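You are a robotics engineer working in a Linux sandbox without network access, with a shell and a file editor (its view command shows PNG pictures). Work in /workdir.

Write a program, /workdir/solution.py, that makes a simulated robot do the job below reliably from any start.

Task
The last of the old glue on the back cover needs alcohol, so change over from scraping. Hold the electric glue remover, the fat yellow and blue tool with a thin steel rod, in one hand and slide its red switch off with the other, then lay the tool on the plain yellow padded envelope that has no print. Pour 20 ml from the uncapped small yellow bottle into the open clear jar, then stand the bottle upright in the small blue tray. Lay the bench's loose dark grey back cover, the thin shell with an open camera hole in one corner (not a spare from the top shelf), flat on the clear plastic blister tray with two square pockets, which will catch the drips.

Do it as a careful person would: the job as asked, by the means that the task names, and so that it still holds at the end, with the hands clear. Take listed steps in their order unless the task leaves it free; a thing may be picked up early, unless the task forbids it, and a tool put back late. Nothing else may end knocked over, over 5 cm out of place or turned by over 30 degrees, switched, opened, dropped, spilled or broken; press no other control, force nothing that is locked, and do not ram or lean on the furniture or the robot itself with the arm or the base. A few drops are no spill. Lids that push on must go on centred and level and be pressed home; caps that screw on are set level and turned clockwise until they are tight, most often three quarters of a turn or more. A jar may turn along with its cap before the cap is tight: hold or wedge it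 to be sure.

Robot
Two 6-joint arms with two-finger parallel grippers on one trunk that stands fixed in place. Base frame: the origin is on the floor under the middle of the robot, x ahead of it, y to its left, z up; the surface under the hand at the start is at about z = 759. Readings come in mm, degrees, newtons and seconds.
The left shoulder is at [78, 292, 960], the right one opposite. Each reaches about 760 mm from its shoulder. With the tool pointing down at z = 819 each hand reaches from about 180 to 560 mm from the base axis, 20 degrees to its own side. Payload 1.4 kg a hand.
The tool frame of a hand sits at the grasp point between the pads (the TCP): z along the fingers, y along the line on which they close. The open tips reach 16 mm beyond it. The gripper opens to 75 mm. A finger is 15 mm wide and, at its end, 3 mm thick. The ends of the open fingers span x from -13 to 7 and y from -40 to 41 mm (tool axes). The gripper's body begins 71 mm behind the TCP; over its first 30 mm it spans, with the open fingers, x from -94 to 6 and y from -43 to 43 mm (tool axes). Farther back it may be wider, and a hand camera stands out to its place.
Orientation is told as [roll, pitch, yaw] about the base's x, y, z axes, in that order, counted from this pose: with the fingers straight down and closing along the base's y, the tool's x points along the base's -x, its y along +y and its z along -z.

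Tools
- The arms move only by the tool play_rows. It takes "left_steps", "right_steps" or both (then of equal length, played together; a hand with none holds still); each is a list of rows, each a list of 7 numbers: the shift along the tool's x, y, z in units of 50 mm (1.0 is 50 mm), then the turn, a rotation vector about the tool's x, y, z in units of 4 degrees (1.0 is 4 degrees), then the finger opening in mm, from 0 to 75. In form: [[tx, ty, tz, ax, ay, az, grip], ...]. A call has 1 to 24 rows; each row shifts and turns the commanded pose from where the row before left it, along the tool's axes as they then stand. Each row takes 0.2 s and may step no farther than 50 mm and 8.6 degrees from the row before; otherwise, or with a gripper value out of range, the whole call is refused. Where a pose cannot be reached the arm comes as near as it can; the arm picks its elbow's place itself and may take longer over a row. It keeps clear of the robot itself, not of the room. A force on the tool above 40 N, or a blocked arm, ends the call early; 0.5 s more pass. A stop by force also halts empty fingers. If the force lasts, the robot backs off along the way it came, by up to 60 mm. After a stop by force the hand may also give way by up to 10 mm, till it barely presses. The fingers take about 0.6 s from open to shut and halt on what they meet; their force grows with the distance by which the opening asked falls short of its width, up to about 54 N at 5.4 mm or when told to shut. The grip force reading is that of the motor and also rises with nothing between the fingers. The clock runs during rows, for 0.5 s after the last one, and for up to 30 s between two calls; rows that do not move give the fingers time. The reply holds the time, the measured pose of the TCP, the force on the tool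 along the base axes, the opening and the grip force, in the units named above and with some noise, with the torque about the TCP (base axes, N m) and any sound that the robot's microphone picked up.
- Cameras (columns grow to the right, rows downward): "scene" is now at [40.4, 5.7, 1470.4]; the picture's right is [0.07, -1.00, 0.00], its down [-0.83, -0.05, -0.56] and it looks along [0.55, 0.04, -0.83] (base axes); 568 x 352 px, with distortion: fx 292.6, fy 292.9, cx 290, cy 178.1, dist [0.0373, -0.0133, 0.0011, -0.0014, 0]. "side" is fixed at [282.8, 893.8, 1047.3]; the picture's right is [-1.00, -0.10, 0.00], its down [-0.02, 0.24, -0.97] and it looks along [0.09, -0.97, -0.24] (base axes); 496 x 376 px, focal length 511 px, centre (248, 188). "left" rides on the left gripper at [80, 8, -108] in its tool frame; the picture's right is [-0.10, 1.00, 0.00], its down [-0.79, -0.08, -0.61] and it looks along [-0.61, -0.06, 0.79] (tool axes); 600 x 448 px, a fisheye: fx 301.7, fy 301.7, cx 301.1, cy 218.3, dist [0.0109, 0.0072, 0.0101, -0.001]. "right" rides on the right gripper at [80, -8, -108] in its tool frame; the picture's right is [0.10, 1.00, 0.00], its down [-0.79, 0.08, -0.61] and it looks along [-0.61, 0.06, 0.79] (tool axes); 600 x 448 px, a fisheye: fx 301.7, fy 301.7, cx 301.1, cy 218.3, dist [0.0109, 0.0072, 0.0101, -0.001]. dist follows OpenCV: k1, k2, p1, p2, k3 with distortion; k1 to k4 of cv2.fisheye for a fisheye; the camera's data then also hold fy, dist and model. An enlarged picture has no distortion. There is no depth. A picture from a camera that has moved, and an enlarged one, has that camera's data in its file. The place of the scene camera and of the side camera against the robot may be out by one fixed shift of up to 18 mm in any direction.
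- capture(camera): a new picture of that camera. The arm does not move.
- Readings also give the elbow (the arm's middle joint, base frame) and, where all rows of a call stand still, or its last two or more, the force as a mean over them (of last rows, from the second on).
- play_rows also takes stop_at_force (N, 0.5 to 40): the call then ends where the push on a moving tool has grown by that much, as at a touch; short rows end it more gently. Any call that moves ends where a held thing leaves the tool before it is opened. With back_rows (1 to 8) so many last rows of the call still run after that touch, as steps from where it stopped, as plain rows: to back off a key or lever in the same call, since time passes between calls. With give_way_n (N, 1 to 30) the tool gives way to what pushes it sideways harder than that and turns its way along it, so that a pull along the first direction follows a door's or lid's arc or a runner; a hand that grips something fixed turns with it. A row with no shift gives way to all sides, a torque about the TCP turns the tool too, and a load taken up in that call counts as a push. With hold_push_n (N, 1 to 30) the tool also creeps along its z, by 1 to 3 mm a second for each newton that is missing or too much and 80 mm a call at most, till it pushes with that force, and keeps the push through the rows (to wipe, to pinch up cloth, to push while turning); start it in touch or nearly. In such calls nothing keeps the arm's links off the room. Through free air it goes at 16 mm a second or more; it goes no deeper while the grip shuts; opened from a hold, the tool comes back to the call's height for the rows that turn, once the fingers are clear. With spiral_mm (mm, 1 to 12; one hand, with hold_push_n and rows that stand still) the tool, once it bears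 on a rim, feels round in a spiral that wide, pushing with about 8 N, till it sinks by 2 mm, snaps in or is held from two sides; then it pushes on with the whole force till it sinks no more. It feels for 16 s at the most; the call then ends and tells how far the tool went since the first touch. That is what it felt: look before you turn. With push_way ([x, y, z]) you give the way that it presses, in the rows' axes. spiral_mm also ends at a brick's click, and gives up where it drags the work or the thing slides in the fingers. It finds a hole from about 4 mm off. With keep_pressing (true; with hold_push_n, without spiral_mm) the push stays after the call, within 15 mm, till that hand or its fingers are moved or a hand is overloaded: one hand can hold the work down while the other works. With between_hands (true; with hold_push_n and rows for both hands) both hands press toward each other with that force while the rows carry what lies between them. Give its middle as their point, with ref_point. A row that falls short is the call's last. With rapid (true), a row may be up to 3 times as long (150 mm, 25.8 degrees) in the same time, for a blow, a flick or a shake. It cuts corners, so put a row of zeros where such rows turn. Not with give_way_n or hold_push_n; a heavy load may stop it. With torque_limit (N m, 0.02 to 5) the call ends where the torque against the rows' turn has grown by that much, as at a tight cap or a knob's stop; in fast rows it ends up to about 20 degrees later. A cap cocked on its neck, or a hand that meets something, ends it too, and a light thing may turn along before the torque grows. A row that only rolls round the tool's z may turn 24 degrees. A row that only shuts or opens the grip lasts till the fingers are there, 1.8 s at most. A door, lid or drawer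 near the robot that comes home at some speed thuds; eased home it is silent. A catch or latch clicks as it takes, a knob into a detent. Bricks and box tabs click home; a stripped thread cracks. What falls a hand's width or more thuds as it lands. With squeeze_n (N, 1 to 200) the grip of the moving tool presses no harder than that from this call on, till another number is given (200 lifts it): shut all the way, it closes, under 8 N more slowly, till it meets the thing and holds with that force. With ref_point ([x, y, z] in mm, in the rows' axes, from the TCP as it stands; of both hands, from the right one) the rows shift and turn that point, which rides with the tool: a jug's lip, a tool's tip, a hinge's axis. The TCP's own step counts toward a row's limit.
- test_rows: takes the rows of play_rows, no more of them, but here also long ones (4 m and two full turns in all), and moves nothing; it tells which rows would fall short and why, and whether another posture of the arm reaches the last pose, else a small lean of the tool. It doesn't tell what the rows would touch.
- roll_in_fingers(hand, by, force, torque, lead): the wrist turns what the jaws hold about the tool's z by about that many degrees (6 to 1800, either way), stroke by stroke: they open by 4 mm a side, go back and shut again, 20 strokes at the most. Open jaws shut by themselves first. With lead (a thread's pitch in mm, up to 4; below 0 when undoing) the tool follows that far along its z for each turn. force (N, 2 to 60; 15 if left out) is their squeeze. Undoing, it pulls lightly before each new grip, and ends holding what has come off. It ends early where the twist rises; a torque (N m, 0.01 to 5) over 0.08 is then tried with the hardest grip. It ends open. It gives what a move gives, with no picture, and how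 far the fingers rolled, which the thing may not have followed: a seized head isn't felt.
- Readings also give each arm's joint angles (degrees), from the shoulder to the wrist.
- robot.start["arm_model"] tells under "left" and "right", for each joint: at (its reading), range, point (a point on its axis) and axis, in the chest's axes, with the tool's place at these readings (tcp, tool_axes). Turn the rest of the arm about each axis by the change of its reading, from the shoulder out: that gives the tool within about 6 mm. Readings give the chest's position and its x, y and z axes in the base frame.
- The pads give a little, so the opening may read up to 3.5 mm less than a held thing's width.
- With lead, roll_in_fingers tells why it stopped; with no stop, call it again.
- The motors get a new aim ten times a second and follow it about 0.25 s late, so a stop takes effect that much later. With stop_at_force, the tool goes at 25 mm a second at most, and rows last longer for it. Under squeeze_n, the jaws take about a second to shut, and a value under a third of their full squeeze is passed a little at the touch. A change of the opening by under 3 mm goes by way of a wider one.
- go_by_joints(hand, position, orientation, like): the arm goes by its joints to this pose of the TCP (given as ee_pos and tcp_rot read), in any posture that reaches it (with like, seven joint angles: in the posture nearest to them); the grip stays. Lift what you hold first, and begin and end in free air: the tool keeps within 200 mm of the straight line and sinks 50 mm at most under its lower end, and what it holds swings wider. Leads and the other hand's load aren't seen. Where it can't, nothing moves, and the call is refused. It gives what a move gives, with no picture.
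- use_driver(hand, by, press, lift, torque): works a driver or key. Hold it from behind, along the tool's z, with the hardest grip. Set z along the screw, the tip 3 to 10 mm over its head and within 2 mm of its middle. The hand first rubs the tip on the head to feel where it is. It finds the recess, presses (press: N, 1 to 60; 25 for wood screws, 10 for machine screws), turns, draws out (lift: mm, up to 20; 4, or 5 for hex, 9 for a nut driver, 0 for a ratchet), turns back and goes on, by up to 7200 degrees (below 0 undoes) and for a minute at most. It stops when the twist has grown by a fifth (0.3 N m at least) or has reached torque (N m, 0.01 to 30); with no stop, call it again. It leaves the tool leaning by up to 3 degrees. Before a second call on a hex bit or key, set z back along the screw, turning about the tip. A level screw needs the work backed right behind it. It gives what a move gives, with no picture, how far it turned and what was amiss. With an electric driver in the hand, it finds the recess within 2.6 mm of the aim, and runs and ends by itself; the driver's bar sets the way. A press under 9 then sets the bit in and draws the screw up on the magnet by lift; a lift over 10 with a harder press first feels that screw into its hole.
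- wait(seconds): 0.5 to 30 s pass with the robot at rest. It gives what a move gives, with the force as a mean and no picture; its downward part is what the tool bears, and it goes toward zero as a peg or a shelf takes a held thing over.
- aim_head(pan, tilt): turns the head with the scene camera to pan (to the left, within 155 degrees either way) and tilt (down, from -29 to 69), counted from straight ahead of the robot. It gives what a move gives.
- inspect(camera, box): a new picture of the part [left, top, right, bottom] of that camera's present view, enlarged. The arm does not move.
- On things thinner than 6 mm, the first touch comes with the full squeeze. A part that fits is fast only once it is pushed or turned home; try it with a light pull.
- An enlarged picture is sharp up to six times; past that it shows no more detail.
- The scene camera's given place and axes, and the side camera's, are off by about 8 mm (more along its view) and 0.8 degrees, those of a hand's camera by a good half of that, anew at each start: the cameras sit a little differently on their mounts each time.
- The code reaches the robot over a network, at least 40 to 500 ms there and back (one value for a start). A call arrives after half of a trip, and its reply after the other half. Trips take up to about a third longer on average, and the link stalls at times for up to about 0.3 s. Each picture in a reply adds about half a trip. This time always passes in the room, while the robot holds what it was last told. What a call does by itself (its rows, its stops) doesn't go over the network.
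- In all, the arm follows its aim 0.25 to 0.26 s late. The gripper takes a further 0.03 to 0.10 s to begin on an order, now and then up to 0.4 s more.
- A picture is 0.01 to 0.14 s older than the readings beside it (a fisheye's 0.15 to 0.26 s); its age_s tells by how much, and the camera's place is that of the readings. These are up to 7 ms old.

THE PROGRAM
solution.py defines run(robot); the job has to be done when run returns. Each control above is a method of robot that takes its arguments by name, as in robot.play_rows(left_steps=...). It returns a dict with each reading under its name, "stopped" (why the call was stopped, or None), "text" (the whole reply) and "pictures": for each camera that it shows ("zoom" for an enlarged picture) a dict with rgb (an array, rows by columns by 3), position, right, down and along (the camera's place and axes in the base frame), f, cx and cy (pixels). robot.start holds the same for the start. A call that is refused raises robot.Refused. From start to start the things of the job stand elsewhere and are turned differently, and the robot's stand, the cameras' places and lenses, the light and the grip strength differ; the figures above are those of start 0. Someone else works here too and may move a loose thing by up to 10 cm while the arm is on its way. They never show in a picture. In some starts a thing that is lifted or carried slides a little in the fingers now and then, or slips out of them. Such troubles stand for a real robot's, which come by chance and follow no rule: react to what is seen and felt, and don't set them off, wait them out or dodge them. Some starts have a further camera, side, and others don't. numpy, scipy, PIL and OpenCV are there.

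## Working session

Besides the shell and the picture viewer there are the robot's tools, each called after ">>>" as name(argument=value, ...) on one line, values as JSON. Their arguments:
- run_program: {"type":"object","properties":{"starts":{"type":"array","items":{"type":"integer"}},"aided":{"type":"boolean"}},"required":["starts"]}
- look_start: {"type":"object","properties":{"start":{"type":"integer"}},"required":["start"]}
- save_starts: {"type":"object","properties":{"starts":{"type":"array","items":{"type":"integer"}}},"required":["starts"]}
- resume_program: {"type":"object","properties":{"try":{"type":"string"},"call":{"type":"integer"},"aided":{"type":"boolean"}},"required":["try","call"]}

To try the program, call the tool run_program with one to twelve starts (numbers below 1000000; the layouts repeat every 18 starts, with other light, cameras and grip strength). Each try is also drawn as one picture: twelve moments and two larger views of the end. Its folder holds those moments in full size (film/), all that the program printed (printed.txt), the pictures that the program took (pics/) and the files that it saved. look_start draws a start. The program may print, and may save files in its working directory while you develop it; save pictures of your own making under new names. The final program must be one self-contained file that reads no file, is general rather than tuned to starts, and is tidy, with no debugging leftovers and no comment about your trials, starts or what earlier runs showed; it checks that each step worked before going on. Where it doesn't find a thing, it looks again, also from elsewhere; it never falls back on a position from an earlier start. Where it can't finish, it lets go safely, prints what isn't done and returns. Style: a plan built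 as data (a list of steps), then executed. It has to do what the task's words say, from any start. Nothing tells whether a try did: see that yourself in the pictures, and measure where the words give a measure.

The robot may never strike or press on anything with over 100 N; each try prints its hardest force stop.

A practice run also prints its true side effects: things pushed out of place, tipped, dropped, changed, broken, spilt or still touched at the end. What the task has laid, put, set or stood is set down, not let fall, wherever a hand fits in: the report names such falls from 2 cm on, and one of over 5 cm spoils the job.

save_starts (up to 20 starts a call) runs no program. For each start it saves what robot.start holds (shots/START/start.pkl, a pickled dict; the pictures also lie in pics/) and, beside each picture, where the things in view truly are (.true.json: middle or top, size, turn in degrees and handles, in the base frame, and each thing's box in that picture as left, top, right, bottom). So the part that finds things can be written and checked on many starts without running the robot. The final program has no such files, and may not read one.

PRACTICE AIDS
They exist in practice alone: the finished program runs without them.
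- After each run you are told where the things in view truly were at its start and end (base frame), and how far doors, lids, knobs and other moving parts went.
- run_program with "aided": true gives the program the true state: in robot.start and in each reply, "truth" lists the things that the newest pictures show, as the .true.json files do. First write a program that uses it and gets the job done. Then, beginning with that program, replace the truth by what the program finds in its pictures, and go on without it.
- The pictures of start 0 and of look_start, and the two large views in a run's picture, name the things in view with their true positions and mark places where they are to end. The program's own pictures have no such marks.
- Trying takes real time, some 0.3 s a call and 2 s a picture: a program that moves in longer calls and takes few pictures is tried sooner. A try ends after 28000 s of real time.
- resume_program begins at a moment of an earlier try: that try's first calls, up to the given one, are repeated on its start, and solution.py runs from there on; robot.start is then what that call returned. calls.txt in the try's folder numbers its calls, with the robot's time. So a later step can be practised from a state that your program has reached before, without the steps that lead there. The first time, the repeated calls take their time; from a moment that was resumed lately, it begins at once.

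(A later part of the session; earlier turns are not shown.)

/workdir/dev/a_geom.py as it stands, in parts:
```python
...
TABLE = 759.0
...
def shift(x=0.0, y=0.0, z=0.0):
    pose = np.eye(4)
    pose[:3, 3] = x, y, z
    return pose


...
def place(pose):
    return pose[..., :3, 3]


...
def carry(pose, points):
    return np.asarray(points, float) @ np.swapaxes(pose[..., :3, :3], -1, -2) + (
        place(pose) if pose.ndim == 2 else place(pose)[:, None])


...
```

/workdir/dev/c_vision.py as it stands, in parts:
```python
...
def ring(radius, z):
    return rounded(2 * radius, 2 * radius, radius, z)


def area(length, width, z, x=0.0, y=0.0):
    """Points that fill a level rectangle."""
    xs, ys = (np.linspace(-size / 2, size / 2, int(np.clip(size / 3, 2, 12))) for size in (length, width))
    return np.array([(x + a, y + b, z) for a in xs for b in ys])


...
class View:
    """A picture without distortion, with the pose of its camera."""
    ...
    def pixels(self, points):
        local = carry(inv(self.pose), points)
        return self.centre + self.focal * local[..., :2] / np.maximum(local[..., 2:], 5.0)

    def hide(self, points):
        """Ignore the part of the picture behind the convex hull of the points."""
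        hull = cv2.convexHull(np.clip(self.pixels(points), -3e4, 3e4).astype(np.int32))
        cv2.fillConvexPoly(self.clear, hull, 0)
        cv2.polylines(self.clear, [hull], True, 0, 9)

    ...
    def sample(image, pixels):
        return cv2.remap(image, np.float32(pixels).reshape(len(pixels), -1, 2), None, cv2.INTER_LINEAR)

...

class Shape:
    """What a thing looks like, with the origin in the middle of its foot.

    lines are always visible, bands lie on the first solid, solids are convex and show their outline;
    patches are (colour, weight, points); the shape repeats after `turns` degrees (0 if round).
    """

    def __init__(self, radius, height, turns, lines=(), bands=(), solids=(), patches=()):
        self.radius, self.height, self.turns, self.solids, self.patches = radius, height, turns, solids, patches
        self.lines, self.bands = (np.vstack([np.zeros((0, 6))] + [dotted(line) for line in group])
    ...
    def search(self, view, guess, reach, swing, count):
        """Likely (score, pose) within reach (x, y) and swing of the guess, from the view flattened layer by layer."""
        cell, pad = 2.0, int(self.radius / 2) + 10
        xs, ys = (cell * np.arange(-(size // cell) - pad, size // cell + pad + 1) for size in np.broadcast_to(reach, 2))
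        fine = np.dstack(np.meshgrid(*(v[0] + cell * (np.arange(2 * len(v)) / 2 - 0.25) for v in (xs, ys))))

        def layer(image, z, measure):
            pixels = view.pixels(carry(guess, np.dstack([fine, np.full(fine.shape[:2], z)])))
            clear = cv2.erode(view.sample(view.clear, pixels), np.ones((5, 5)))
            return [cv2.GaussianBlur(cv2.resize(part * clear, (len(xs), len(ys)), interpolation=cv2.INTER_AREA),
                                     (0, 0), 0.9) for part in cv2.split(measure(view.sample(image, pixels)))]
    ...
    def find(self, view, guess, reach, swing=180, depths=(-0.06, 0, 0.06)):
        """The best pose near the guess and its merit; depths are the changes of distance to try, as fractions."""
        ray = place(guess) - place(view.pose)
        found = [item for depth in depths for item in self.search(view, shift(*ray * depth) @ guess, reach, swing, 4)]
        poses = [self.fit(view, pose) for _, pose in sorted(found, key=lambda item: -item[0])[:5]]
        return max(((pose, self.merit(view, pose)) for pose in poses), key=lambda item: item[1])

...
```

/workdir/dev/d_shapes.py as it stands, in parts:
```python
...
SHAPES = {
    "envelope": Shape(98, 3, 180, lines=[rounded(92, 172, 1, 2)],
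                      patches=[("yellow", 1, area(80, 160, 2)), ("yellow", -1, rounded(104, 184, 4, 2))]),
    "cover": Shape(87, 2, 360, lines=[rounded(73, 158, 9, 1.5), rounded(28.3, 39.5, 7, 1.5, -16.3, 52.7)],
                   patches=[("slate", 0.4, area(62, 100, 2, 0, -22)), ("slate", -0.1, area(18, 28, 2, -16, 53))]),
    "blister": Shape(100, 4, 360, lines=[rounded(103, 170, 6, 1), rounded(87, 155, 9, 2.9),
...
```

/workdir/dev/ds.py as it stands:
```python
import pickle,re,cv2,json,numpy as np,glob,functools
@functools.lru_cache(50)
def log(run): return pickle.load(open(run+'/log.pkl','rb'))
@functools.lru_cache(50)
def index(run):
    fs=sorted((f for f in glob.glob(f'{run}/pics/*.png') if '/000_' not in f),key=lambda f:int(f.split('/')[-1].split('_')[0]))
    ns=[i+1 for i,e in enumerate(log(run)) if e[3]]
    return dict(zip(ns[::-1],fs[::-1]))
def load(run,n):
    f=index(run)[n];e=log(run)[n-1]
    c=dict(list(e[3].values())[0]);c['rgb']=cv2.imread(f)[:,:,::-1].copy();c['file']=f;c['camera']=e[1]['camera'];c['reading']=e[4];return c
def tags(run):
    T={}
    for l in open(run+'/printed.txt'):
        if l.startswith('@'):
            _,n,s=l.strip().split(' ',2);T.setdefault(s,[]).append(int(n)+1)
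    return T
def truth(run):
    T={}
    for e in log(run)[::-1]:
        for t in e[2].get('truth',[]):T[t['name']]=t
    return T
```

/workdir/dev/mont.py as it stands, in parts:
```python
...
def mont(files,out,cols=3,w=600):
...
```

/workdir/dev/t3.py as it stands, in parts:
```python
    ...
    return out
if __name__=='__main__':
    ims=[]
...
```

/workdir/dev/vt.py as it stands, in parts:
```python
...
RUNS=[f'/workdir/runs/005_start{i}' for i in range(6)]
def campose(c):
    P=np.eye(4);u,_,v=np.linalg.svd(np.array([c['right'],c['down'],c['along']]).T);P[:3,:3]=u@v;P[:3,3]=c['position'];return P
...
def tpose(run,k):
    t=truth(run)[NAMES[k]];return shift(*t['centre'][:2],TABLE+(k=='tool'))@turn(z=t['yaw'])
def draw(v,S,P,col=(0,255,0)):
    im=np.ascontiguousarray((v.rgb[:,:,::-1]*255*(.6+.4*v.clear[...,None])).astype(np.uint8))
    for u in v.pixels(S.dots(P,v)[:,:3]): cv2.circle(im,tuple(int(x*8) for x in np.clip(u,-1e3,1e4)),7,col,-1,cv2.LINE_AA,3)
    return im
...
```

View /tmp/m.png

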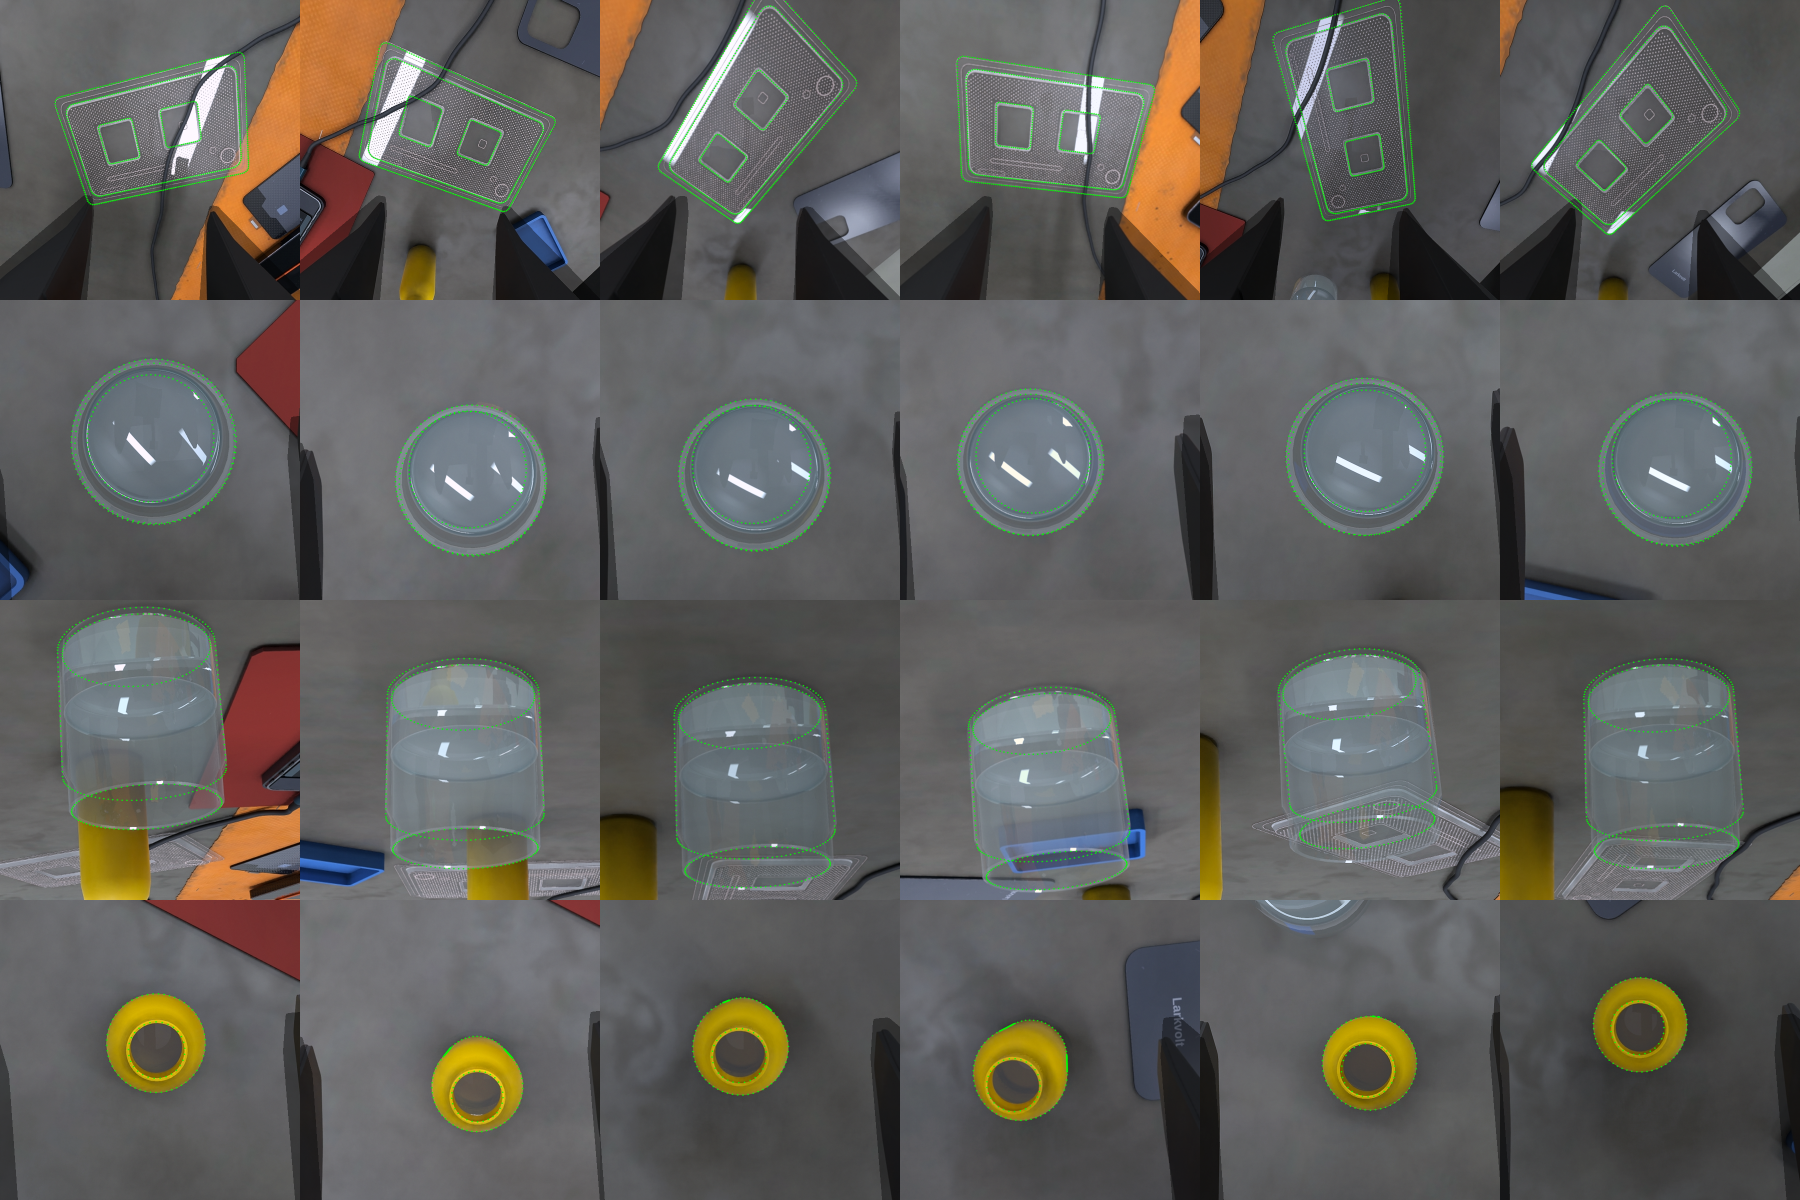

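```bash
cd /workdir/dev; python - <<'E'
s=open('c_vision.py').read()
s=s.replace('''class Shape:
''','''def stitched(views):
    """One view out of several enlargements of the same camera."""
    focal = min(view.focal for view in views)
    corners = np.array([(corner - view.centre) * focal / view.focal
                        for view in views for corner in (0, view.rgb.shape[1::-1])])
    centre, (columns, rows) = -corners.min(0), np.ptp(corners, axis=0).astype(int)
    rgb = np.zeros((rows, columns, 3), np.float32)
    for view in views:
        scale = focal / view.focal
        cv2.warpAffine(view.rgb, np.c_[scale * np.eye(2), centre - scale * view.centre], (columns, rows), rgb,
                       borderMode=cv2.BORDER_TRANSPARENT)
    return View(rgb, views[0].pose, focal, centre)


class Shape:
''')
open('c_vision.py','w').write(s)
s=open('d_shapes.py').read()
s=s.replace('''    "tool":''','''    "cap": Shape(13, 49, 0, solids=[np.vstack([ring(13, 0), ring(13, 22)])],
                 patches=[("dark", 1, ring(7, 12)), ("dark", -1, ring(36, 12))]),
    "tool":''')
open('d_shapes.py','w').write(s)
E
cat > t7.py <<'E'
from vt import *
def scene(r):
    cs=[load(r,n) for n in tags(r)['tile']]
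    v=stitched([View(c['rgb']/255.,campose(c),c['f'],np.array([c['cx'],c['cy']])-.5) for c in cs])
    g=v.sample(v.rgb,v.pixels(area(220,800,TABLE,390))).reshape(-1,3);g=np.median(g,0)
    return View(v.rgb*g.mean()/g,v.pose,v.focal,v.centre)
if __name__=='__main__':
  ims=[]
  for r in RUNS:
    v=scene(r);o=[];t0=time.time();im=None
    for k in('envelope','tool','tray','bottle','jar','cover','blister','cap'):
        S=SHAPES[k];P,m=S.find(v,shift(450,30,TABLE),(320,480),depths=(0,))
        o.append('%s %.2f %s'%(k,m,np.round(place(P)-place(tpose(r,k))).astype(int) if k!='cap' else np.round(place(P))))
        d=draw(v,S,P);im=d if im is None else np.where((d[...,1:2]>200)&(d[...,2:]<100),d,im)
        if k in('envelope','tool'):v.hide(carry(P,np.vstack([S.lines[:,:3],*S.solids])))
    print(r[-1],'%.0fs'%(time.time()-t0),' | '.join(o));ims.append(im)
  mont(ims,'/tmp/m.png',3,600)
E
python t7.py
```

```text
Traceback (most recent call last):
  File "/workdir/dev/t7.py", line 12, in <module>
    S=SHAPES[k];P,m=S.find(v,shift(450,30,TABLE),(320,480),depths=(0,))
                    ~~~~~~^^^^^^^^^^^^^^^^^^^^^^^^^^^^^^^^^^^^^^^^^^^^^
  File "<string>", line 182, in find
  File "<string>", line 168, in search
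IndexError: index 33 is out of bounds for axis 0 with size 33
```

```bash
cd /workdir/dev; sed -i 's/cell, pad = 2.0, int(self.radius \/ 2) + 10/cell, pad = 2.0, int(self.radius \/ 2) + 14/' c_vision.py; python t7.py
```

```text
0 35s envelope 0.95 [-12  19  -3] | tool 0.72 [-10  25  -2] | tray 1.00 [-11  19   3] | bottle 0.94 [  1  23 -13] | jar 0.88 [-7 24 -3] | cover 1.00 [ 0 19 -7] | blister 0.88 [-9 27  9] | cap 0.64 [485. 474. 757.]
1 37s envelope 0.90 [ 6 -9 10] | tool 0.59 [12 -4  5] | tray 1.00 [ 9 -7 11] | bottle 0.95 [20 -8 -8] | jar 0.95 [12 -6  6] | cover 1.00 [11 -6  9] | blister 0.93 [11 -5  9] | cap 0.66 [508. 444. 757.]
2 44s envelope 0.94 [ -5 -20   5] | tool 0.74 [ -3 -21   0] | tray 1.00 [ -9 -18  11] | bottle 0.96 [ -1 -21  -9] | jar 0.90 [ -1 -19  -2] | cover 1.00 [-11 -18   7] | blister 0.86 [-11 -18   9] | cap 0.67 [495. 423. 759.]
3 48s envelope 0.96 [-6 15  4] | tool 0.75 [-5 16  2] | tray 1.00 [-9 16  7] | bottle 0.95 [  0  13 -10] | jar 0.92 [ 0 19 -2] | cover 0.93 [-5 15 -3] | blister 0.88 [-11  20   9] | cap 0.66 [492. 463. 758.]
4 42s envelope 0.93 [0 4 5] | tool 0.70 [4 7 4] | tray 1.00 [-5  4 15] | bottle 0.95 [ 9  5 -9] | jar 0.87 [6 6 0] | cover 1.00 [0 5 5] | blister 0.82 [-10   9  24] | cap 0.63 [548. 453. 758.]
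5 43s envelope 0.96 [-3 19  5] | tool 0.77 [-1 21  1] | tray 1.00 [-2 21  3] | bottle 0.97 [  4  19 -13] | jar 0.89 [  7  21 -11] | cover 0.99 [ 0 20 -6] | blister 0.74 [ 0 22 -4] | cap 0.67 [452. 474. 758.]
```

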